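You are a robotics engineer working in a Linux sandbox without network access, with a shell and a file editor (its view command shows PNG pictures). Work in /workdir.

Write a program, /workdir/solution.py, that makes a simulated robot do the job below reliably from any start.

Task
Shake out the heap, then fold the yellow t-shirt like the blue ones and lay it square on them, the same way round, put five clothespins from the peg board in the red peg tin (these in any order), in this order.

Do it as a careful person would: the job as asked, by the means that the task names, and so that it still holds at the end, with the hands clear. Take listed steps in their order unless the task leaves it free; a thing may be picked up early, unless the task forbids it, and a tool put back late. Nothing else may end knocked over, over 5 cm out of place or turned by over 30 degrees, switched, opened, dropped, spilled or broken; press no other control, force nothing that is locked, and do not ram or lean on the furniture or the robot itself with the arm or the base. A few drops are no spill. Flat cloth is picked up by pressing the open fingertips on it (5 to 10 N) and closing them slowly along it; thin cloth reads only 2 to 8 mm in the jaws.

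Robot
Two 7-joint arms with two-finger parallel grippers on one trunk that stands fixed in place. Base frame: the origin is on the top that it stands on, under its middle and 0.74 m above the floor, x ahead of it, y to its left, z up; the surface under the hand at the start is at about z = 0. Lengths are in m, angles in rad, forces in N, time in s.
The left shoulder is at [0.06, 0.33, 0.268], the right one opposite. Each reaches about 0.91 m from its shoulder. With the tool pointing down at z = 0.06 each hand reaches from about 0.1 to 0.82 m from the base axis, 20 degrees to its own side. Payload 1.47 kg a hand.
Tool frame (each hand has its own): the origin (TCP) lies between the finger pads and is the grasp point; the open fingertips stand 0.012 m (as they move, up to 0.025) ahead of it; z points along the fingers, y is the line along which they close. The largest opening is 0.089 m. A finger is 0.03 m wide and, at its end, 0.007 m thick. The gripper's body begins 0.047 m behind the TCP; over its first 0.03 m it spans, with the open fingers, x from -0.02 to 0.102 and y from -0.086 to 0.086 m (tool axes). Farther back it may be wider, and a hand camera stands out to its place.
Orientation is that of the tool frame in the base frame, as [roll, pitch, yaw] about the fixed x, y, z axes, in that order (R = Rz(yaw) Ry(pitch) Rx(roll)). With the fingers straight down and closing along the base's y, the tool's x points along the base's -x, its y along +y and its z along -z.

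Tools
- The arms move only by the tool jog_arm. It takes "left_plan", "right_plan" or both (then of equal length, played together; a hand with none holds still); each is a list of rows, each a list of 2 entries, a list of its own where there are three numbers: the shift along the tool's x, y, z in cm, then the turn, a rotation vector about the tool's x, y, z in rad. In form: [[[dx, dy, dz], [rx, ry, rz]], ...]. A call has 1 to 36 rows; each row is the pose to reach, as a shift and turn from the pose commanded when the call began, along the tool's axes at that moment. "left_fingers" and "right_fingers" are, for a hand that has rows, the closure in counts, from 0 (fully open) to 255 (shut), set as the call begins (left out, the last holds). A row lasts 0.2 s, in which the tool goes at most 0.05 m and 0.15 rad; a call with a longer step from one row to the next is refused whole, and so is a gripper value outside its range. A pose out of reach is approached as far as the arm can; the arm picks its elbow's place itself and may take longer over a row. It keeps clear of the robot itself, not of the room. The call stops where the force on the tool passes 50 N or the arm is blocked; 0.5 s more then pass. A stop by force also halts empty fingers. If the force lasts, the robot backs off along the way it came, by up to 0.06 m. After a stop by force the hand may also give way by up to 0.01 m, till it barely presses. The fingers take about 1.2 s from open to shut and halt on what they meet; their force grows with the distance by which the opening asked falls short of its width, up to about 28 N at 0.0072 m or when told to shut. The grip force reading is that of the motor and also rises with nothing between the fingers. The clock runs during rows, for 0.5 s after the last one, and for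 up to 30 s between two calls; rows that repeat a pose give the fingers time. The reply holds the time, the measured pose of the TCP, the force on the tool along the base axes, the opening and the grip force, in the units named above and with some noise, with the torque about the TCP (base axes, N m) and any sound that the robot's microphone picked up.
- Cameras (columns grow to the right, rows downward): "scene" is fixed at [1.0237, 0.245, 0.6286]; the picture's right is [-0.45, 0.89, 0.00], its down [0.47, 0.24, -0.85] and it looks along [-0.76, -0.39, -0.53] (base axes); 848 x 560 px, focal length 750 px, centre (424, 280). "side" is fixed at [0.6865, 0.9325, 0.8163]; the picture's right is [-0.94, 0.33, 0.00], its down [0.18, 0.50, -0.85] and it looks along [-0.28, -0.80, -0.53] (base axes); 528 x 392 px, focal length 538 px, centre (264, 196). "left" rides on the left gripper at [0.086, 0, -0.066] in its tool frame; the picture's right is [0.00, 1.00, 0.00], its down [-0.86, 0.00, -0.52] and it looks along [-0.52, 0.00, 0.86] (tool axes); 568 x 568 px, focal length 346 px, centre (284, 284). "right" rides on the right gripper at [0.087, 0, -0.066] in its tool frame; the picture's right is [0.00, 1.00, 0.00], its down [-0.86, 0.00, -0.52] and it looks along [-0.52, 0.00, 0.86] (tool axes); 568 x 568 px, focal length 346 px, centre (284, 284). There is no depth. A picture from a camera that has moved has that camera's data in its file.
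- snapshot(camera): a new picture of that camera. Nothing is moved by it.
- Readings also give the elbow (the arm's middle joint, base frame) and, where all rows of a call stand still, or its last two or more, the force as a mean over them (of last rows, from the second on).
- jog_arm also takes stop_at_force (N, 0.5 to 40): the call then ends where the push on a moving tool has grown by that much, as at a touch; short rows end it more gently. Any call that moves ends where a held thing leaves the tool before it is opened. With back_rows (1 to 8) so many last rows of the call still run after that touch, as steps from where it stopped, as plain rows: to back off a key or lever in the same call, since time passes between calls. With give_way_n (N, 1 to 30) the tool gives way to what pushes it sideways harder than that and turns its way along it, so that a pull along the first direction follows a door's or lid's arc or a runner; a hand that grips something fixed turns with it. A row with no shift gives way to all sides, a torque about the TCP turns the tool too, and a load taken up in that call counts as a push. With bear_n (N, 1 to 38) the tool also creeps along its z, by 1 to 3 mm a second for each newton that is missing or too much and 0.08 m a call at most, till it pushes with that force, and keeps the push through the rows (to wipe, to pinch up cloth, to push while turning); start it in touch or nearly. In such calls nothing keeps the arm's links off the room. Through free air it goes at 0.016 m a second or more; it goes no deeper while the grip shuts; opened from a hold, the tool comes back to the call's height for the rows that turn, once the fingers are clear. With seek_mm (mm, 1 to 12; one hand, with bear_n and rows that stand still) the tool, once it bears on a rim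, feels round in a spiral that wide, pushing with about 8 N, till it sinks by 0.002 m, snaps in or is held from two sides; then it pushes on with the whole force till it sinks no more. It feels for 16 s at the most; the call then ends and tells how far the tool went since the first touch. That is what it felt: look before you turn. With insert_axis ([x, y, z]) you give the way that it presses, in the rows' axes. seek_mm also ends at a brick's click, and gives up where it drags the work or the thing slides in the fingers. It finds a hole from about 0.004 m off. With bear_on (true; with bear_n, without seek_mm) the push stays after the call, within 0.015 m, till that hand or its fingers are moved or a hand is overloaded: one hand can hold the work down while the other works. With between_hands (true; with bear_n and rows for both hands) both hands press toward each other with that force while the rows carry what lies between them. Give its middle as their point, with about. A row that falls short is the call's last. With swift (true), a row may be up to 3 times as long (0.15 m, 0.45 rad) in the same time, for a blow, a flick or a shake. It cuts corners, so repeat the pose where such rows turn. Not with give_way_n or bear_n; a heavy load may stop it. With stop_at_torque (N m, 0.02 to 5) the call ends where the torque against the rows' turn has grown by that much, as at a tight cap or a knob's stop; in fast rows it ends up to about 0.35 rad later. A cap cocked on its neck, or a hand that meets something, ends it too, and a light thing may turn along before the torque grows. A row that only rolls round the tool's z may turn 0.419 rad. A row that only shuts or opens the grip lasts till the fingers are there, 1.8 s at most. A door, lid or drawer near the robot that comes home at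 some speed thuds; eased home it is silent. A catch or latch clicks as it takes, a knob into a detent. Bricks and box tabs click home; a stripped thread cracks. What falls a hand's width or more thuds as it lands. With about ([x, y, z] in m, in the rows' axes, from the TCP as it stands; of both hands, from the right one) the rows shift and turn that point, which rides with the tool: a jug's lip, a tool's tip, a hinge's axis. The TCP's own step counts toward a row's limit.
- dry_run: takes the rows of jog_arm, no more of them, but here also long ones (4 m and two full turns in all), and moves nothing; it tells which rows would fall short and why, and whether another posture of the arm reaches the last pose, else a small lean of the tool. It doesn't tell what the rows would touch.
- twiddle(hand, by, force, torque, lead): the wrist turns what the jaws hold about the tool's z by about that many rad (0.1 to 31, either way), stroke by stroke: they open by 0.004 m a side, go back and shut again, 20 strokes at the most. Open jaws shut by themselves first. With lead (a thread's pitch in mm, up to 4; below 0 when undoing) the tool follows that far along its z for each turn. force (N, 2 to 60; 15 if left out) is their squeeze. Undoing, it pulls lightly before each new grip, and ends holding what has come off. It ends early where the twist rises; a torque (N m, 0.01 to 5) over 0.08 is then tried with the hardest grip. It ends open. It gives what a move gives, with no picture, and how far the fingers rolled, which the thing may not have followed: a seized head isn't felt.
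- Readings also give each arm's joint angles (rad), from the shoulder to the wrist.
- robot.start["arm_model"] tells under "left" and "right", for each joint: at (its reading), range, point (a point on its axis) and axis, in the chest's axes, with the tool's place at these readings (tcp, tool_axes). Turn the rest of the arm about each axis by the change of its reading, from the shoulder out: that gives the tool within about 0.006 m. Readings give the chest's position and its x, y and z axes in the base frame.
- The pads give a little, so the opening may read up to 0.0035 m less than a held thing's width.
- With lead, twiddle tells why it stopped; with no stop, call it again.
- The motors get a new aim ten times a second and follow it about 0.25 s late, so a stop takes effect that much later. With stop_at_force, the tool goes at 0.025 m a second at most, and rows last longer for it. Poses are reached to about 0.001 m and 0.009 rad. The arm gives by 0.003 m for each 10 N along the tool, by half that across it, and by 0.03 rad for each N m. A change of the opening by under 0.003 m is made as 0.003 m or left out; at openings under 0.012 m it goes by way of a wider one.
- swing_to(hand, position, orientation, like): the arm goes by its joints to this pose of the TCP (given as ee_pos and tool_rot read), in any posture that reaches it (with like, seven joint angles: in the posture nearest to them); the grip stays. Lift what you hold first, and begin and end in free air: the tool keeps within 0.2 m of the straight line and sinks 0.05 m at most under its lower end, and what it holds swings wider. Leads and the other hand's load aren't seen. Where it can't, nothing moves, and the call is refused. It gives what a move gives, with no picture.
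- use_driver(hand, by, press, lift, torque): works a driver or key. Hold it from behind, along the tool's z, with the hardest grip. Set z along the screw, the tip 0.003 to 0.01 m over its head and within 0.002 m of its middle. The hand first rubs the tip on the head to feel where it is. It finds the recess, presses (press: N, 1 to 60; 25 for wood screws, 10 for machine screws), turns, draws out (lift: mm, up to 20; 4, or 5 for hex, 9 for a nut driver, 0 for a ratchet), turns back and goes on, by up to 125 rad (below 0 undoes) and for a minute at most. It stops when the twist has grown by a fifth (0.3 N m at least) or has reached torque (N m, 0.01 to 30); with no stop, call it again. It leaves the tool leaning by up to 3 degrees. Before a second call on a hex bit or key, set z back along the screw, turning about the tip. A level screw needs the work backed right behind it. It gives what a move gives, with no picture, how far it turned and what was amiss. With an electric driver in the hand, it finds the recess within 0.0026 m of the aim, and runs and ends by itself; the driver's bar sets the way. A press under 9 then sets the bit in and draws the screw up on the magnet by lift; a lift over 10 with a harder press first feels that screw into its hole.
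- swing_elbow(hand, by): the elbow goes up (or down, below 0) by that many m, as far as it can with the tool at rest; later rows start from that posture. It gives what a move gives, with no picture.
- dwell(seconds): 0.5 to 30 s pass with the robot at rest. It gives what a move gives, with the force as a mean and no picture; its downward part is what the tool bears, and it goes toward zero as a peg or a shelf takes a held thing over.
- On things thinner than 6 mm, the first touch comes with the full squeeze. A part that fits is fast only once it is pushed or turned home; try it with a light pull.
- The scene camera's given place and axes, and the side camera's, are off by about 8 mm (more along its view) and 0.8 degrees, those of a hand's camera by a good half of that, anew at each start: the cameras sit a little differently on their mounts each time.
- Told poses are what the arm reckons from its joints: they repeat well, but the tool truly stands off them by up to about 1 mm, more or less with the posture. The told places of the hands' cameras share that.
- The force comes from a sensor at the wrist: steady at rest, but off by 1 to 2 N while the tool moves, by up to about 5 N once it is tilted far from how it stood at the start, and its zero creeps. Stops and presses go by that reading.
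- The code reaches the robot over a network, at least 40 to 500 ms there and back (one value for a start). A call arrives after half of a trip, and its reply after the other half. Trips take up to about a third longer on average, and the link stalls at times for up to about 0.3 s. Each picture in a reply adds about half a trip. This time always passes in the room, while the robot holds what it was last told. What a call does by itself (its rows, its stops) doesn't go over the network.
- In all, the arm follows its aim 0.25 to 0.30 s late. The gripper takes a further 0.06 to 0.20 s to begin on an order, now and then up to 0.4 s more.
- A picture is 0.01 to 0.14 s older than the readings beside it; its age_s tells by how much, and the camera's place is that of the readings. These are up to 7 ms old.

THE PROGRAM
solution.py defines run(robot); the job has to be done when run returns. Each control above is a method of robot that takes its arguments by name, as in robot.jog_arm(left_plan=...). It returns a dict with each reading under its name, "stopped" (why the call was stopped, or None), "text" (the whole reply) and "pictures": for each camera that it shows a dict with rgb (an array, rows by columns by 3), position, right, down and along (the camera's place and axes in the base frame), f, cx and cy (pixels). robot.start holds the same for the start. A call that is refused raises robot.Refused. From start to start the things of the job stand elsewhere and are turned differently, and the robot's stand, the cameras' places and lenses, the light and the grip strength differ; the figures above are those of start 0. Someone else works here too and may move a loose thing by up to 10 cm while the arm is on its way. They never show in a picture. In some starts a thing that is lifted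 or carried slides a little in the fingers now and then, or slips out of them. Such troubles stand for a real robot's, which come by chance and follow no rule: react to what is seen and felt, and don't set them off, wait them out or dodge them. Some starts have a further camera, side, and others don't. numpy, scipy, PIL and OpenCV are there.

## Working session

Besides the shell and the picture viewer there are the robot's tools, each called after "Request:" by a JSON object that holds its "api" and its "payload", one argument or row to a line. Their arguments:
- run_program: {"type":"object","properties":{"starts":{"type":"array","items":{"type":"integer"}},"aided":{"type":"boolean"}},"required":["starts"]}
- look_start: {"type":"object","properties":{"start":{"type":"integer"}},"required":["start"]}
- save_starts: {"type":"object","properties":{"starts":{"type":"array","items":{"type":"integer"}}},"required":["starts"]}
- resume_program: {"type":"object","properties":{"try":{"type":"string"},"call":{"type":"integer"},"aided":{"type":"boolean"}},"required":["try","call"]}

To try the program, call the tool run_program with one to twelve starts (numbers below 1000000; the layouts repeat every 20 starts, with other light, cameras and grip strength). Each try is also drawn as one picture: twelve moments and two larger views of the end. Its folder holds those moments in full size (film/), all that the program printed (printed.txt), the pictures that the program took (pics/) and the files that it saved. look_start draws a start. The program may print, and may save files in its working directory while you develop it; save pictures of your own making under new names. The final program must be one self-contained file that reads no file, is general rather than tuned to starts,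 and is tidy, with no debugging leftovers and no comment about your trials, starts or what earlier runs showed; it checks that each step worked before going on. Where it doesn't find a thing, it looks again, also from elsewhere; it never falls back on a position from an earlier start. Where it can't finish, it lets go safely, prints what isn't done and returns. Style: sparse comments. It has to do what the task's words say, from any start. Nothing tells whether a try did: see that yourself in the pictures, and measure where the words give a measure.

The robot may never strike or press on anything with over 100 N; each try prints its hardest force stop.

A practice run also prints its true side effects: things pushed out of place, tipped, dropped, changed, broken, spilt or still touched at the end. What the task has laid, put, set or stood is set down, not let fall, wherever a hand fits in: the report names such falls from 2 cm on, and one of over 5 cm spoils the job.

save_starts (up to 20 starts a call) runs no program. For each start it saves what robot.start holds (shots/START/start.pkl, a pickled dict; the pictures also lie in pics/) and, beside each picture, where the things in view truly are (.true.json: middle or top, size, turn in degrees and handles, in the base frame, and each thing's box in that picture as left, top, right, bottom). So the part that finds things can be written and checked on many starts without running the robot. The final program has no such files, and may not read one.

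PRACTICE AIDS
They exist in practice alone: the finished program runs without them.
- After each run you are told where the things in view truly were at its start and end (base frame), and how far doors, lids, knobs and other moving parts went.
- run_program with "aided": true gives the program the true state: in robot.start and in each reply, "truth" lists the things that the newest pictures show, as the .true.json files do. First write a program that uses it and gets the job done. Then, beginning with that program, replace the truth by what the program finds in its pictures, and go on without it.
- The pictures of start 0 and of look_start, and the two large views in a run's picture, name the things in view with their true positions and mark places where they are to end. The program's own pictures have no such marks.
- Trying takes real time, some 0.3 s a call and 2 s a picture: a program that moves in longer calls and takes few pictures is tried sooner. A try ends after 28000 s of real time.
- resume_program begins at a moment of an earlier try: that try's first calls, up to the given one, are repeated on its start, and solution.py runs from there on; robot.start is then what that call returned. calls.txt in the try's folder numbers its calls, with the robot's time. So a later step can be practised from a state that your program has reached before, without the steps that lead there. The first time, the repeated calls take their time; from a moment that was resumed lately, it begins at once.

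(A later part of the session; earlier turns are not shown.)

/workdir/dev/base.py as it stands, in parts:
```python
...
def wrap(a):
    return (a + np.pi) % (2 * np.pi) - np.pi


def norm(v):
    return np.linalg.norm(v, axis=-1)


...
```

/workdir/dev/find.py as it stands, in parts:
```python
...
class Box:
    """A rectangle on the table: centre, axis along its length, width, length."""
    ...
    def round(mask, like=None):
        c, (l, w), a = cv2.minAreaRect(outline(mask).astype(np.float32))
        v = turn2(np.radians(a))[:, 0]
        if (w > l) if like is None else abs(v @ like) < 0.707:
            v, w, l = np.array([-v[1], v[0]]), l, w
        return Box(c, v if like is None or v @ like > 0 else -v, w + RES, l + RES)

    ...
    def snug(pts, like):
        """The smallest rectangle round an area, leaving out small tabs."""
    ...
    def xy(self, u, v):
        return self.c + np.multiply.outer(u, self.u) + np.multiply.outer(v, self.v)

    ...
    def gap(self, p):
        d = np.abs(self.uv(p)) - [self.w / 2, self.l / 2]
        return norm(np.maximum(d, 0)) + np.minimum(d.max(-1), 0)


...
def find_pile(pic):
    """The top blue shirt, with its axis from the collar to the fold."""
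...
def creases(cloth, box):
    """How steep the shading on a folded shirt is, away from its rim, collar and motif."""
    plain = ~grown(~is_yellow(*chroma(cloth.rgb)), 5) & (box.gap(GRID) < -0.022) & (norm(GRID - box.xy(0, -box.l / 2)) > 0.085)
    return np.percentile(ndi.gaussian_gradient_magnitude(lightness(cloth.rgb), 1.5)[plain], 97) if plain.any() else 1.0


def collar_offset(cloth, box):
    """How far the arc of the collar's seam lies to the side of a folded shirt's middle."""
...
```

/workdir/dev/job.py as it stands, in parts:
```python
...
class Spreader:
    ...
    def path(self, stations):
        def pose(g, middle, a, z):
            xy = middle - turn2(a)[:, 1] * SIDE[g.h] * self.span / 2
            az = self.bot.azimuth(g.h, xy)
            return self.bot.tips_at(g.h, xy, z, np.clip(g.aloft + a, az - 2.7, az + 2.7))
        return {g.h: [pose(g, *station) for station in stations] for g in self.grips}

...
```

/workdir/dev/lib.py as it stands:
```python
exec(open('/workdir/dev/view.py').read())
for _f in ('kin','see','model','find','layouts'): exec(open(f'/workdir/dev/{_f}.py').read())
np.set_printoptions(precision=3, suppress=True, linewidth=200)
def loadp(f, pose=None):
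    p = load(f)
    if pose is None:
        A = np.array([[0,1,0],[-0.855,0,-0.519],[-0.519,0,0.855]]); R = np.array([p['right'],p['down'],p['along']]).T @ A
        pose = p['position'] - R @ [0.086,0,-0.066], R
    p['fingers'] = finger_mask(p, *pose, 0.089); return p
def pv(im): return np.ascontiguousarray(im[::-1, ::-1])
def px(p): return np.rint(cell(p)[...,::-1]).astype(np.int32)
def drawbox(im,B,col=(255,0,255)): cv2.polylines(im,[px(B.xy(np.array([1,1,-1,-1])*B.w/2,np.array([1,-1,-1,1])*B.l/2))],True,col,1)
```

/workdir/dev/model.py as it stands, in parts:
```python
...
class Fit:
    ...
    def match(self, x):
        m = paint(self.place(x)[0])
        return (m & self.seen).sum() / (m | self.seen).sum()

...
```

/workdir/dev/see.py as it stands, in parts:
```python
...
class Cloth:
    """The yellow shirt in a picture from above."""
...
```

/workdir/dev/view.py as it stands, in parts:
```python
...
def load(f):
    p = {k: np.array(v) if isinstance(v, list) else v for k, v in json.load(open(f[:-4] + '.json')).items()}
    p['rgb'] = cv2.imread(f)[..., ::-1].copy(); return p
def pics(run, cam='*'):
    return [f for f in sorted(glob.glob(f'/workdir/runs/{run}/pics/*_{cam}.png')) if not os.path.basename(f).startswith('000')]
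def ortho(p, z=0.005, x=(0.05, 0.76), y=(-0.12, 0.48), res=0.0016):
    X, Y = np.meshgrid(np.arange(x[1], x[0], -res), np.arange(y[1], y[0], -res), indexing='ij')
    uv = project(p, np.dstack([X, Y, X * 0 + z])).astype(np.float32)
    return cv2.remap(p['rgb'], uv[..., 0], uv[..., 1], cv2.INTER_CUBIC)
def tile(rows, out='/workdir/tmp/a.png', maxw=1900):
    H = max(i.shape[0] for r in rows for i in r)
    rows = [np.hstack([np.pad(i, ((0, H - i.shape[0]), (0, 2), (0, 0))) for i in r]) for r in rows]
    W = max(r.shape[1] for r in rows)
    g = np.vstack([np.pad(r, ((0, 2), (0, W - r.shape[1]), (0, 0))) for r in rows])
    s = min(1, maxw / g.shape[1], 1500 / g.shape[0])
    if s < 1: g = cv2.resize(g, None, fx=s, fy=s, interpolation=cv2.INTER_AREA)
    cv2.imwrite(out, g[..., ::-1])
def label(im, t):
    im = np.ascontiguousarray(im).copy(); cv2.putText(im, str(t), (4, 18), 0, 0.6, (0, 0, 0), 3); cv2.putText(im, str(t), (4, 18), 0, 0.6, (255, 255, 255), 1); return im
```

View /workdir/tmp/f1.png

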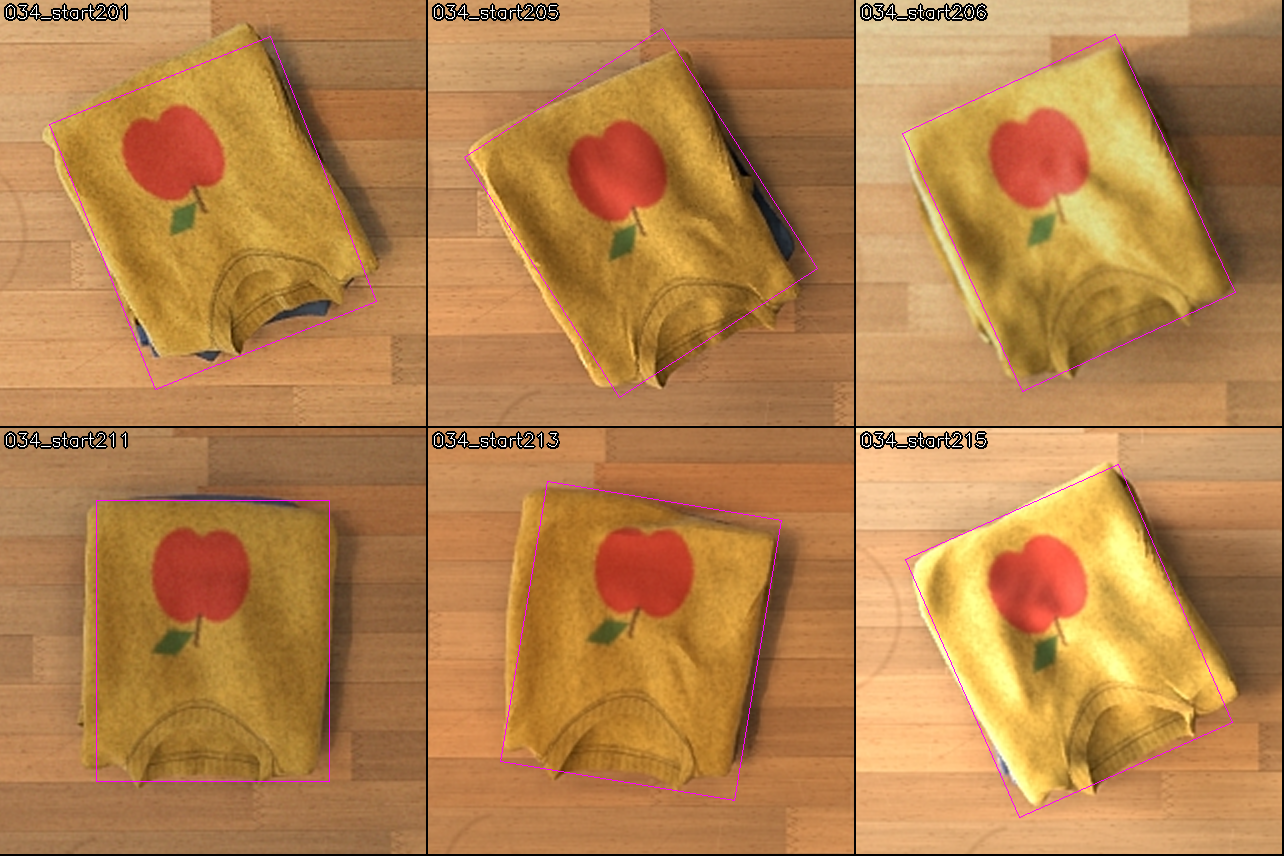

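View /workdir/tmp/f2.png

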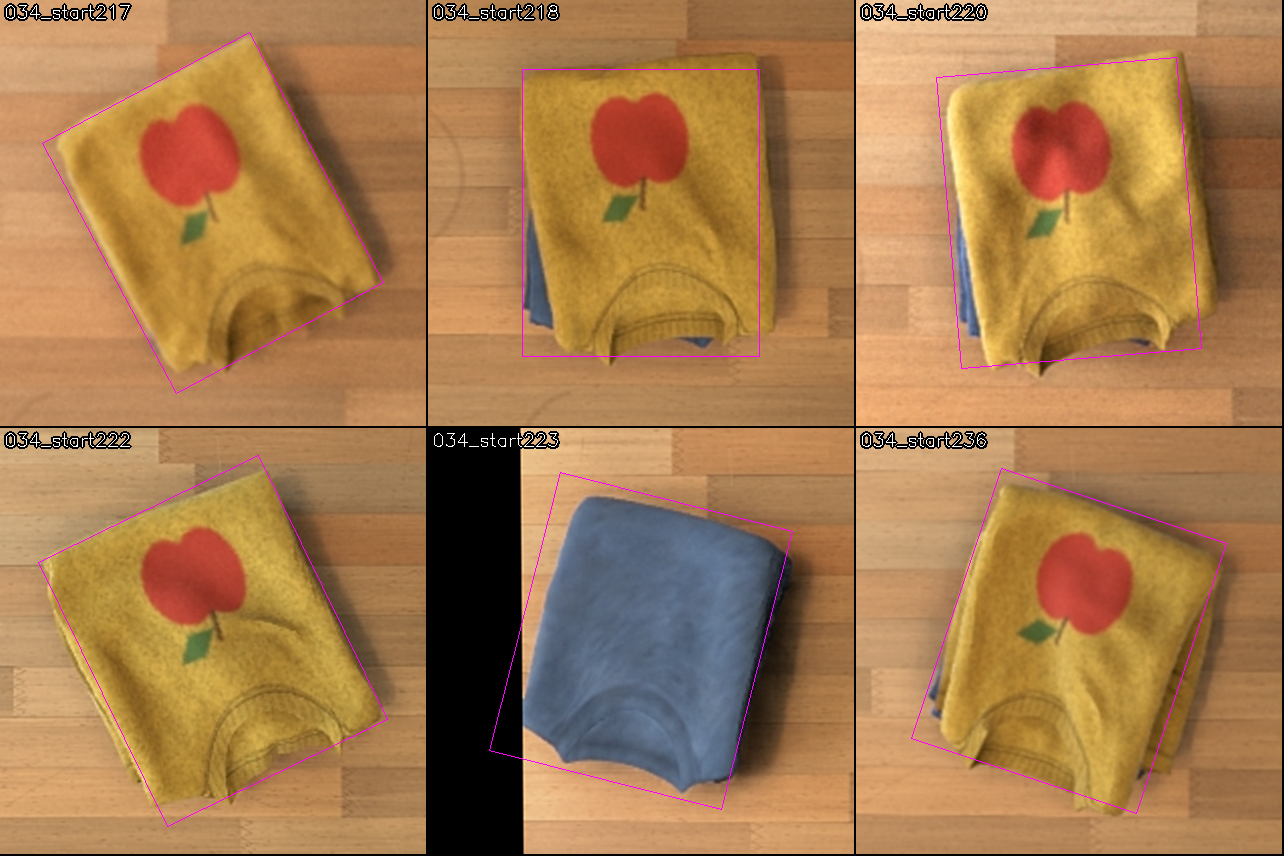

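```bash
cd /workdir/dev; grep -n "def pics" -A4 view.py; ls ../runs/034_start223/pics | grep left.png | sort -n | tail -4; cat > meas.py <<'E'
exec(open('/workdir/dev/lib.py').read())
import os,re
ims=[]
for d in sys.argv[1:]:
    fs=sorted(pics(d,'left'),key=lambda f:int(re.match(r'\d+',os.path.basename(f))[0]))
    fs=[f for f in fs if load(f)['along'][2]<-0.95]
    Bs=[find_pile(loadp(f)) for f in fs if load(f)['position'][1]>0.4 and load(f)['position'][2]<0.58]
    Bs=[B for B in Bs if B]; B0,B=Bs[0],Bs[-1]
    B=Box(B.c,max((B.v,-B.v),key=lambda v:v@B0.v),B0.w,B0.l)
    p=loadp(fs[-1]); c=Cloth(p,0.057); k=Box.snug(c.pts,B.v); o=Box.round(c.mask,B.v)
    uv=B.uv(c.edge); half=np.array([B.w,B.l])/2; col=collar_offset(c,k)
    print(d[-3:],os.path.basename(fs[-1]),'pile moved %.1f'%(100*norm(B.c-B0.c)),'dsize',np.round(100*np.array([k.w-B.w,k.l-B.l]),1),'outer',np.round(100*np.array([o.w-B.w,o.l-B.l]),1),'off',np.round(100*B.uv(k.c),1),'turn %.1f'%np.degrees(wrap(k.yaw-B.yaw)),'edges',np.round(100*np.r_[uv.max(0)-half,-uv.min(0)-half],1),'out %.1f'%(100*k.gap(c.edge).max()),'over pile %.1f'%(100*B.gap(c.edge).max()),'collar %.1f %.1f'%(100*col,100*B.uv(k.xy(col,-k.l/2))[0]),'crease %.3f'%creases(c,k))
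    if d.endswith('223'):
        r=0.0008; im=ortho(p,0.042,x=(B.c[0]-0.17,B.c[0]+0.17),y=(B.c[1]-0.17,B.c[1]+0.17),res=r)
        q=B.xy(np.array([1,1,-1,-1])*B.w/2,np.array([1,-1,-1,1])*B.l/2); q=np.rint((B.c+0.17-q)/r)[:,::-1].astype(np.int32)
        im=label(im,d); cv2.polylines(im,[q],True,(255,0,255),1); tile([[im]])
E
python3 meas.py $(for s in 201 205 206 211 213 215 217 218 220 222 223 236; do echo 034_start$s; done)
```

```text
6:def pics(run, cam='*'):
7-    return [f for f in sorted(glob.glob(f'/workdir/runs/{run}/pics/*_{cam}.png')) if not os.path.basename(f).startswith('000')]
8-def ortho(p, z=0.005, x=(0.05, 0.76), y=(-0.12, 0.48), res=0.0016):
9-    X, Y = np.meshgrid(np.arange(x[1], x[0], -res), np.arange(y[1], y[0], -res), indexing='ij')
10-    uv = project(p, np.dstack([X, Y, X * 0 + z])).astype(np.float32)
1123_left.png
1133_left.png
1135_left.png
1145_left.png
201 201_left.png pile moved 0.3 dsize [ 0.2 -0.7] outer [0.8 0.2] off [0.2 1.3] turn 5.0 edges [ 1.2  1.3  0.5 -0.7] out 0.8 over pile 1.3 collar 0.3 1.5 crease 0.030
205 237_left.png pile moved 0.6 dsize [-0.1 -0. ] outer [0.5 1. ] off [-0.7 -0.5] turn -6.5 edges [0.4 0.2 0.8 1.5] out 0.8 over pile 1.5 collar 0.5 -1.5 crease 0.061
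206 974_left.png pile moved 0.4 dsize [ 0.5 -1. ] outer [1.7 0.1] off [ 0.1 -0. ] turn -1.0 edges [ 0.9 -0.3  0.8  0.1] out 0.6 over pile 0.9 collar -0.3 -0.4 crease 0.055
211 522_left.png pile moved 0.4 dsize [ 0.7 -1.5] outer [ 1.1 -0.7] off [-0.5  0.1] turn -3.5 edges [ 0.3 -0.6  1.  -0.3] out 0.9 over pile 1.0 collar 0.0 -1.2 crease 0.029
213 198_left.png pile moved 0.1 dsize [ 0.9 -1.8] outer [ 1.5 -0.2] off [-0.8  0. ] turn 0.0 edges [-0.1 -0.6  1.4  0.2] out 1.1 over pile 1.4 collar 1.1 0.3 crease 0.043
215 357_left.png pile moved 0.5 dsize [ 0.4 -1.1] outer [ 0.7 -0.2] off [0.7 0.1] turn 4.0 edges [1.5 0.  0.1 0.1] out 0.5 over pile 1.5 collar -0.2 1.2 crease 0.048
217 184_left.png pile moved 0.2 dsize [-0.5 -0.6] outer [-0.3  0. ] off [0.4 0. ] turn -2.0 edges [ 0.1 -0.3 -0.7  0.4] out 0.5 over pile 0.4 collar -0.1 -0.1 crease 0.032
218 640_left.png pile moved 0.1 dsize [ 0.1 -0.6] outer [0.6 0.3] off [0.9 0.8] turn 7.0 edges [ 1.2  1.  -0.1  0.2] out 0.8 over pile 1.2 collar -0.1 2.2 crease 0.043
220 269_left.png pile moved 0.1 dsize [-0.  -1.2] outer [ 0.3 -0.3] off [1.4 0.3] turn 4.0 edges [ 1.7  0.1 -1.1  0.4] out 0.9 over pile 1.7 collar -0.8 1.3 crease 0.052
222 221_left.png pile moved 0.1 dsize [ 0.6 -1.3] outer [0.8 0.2] off [-0.4  0. ] turn -3.5 edges [-0.1 -0.3  0.7  0.4] out 1.0 over pile 0.7 collar 1.5 0.4 crease 0.057
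223 1145_left.png pile moved 0.3 dsize [ 0.8 -1.4] outer [ 1.1 -0.3] off [-0.  -0.3] turn -4.5 edges [ 0.5 -0.7  0.7  0.1] out 0.9 over pile 0.7 collar -0.4 -1.3 crease 0.053
236 216_left.png pile moved 0.1 dsize [ 0.6 -1. ] outer [1.  0.2] off [ 0.7 -0.4] turn 0.0 edges [ 1.3 -0.8 -0.3  0.7] out 0.7 over pile 1.3 collar -1.1 -0.4 crease 0.060
```

View /workdir/tmp/a.png

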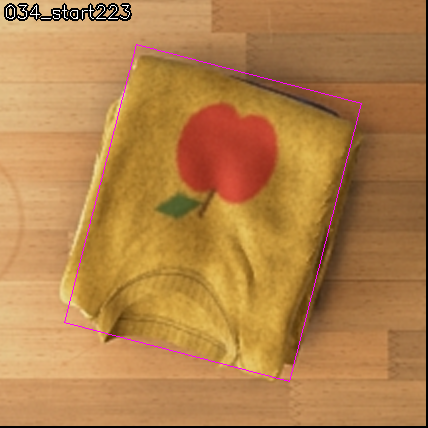

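View /workdir/runs/034_start223/film.png

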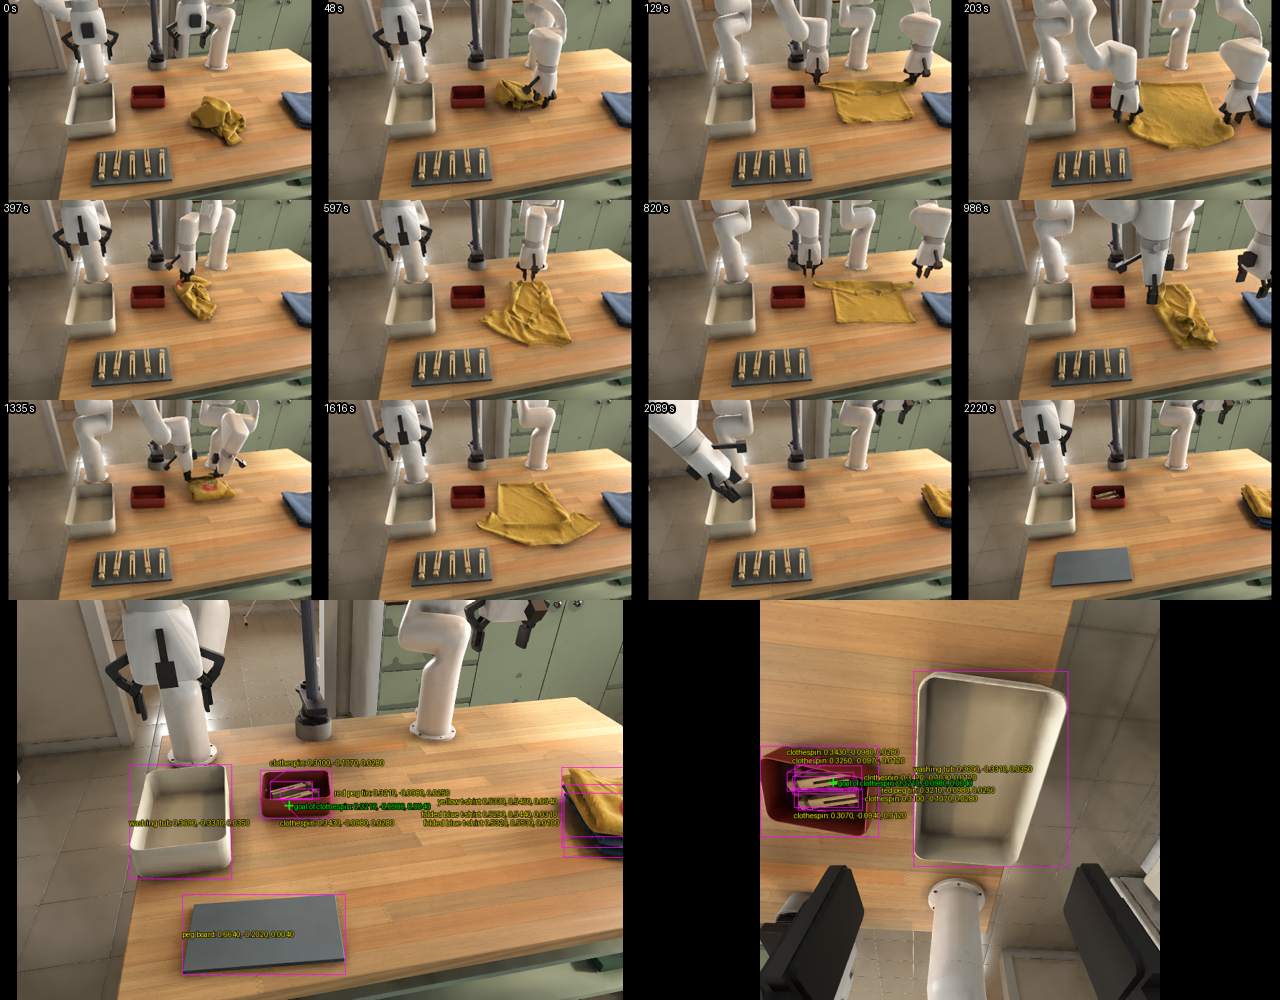

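```bash
cd /workdir; cmp solution.py runs/034_start236/solution.py && echo "same file as was run"; head -5 runs/034_start201/calls.txt | cut -c1-250; cat runs/034_start*/calls.txt | sed -E 's/[0-9.]+//g' | cut -c1-140 | sort | uniq -c | sort -rn | head -20; grep -il "stop\|refus\|slip\|thud" runs/034_start*/calls.txt runs/034_start*/printed.txt
```

```text
same file as was run
1 2.9 s jog_arm
2 4.0 s swing_to
3 5.5 s swing_to
4 7.5 s jog_arm
5 7.5 s snapshot
   4752   s jog_arm
    792   s snapshot
     53   s swing_to
      2   s swing_elbow
```

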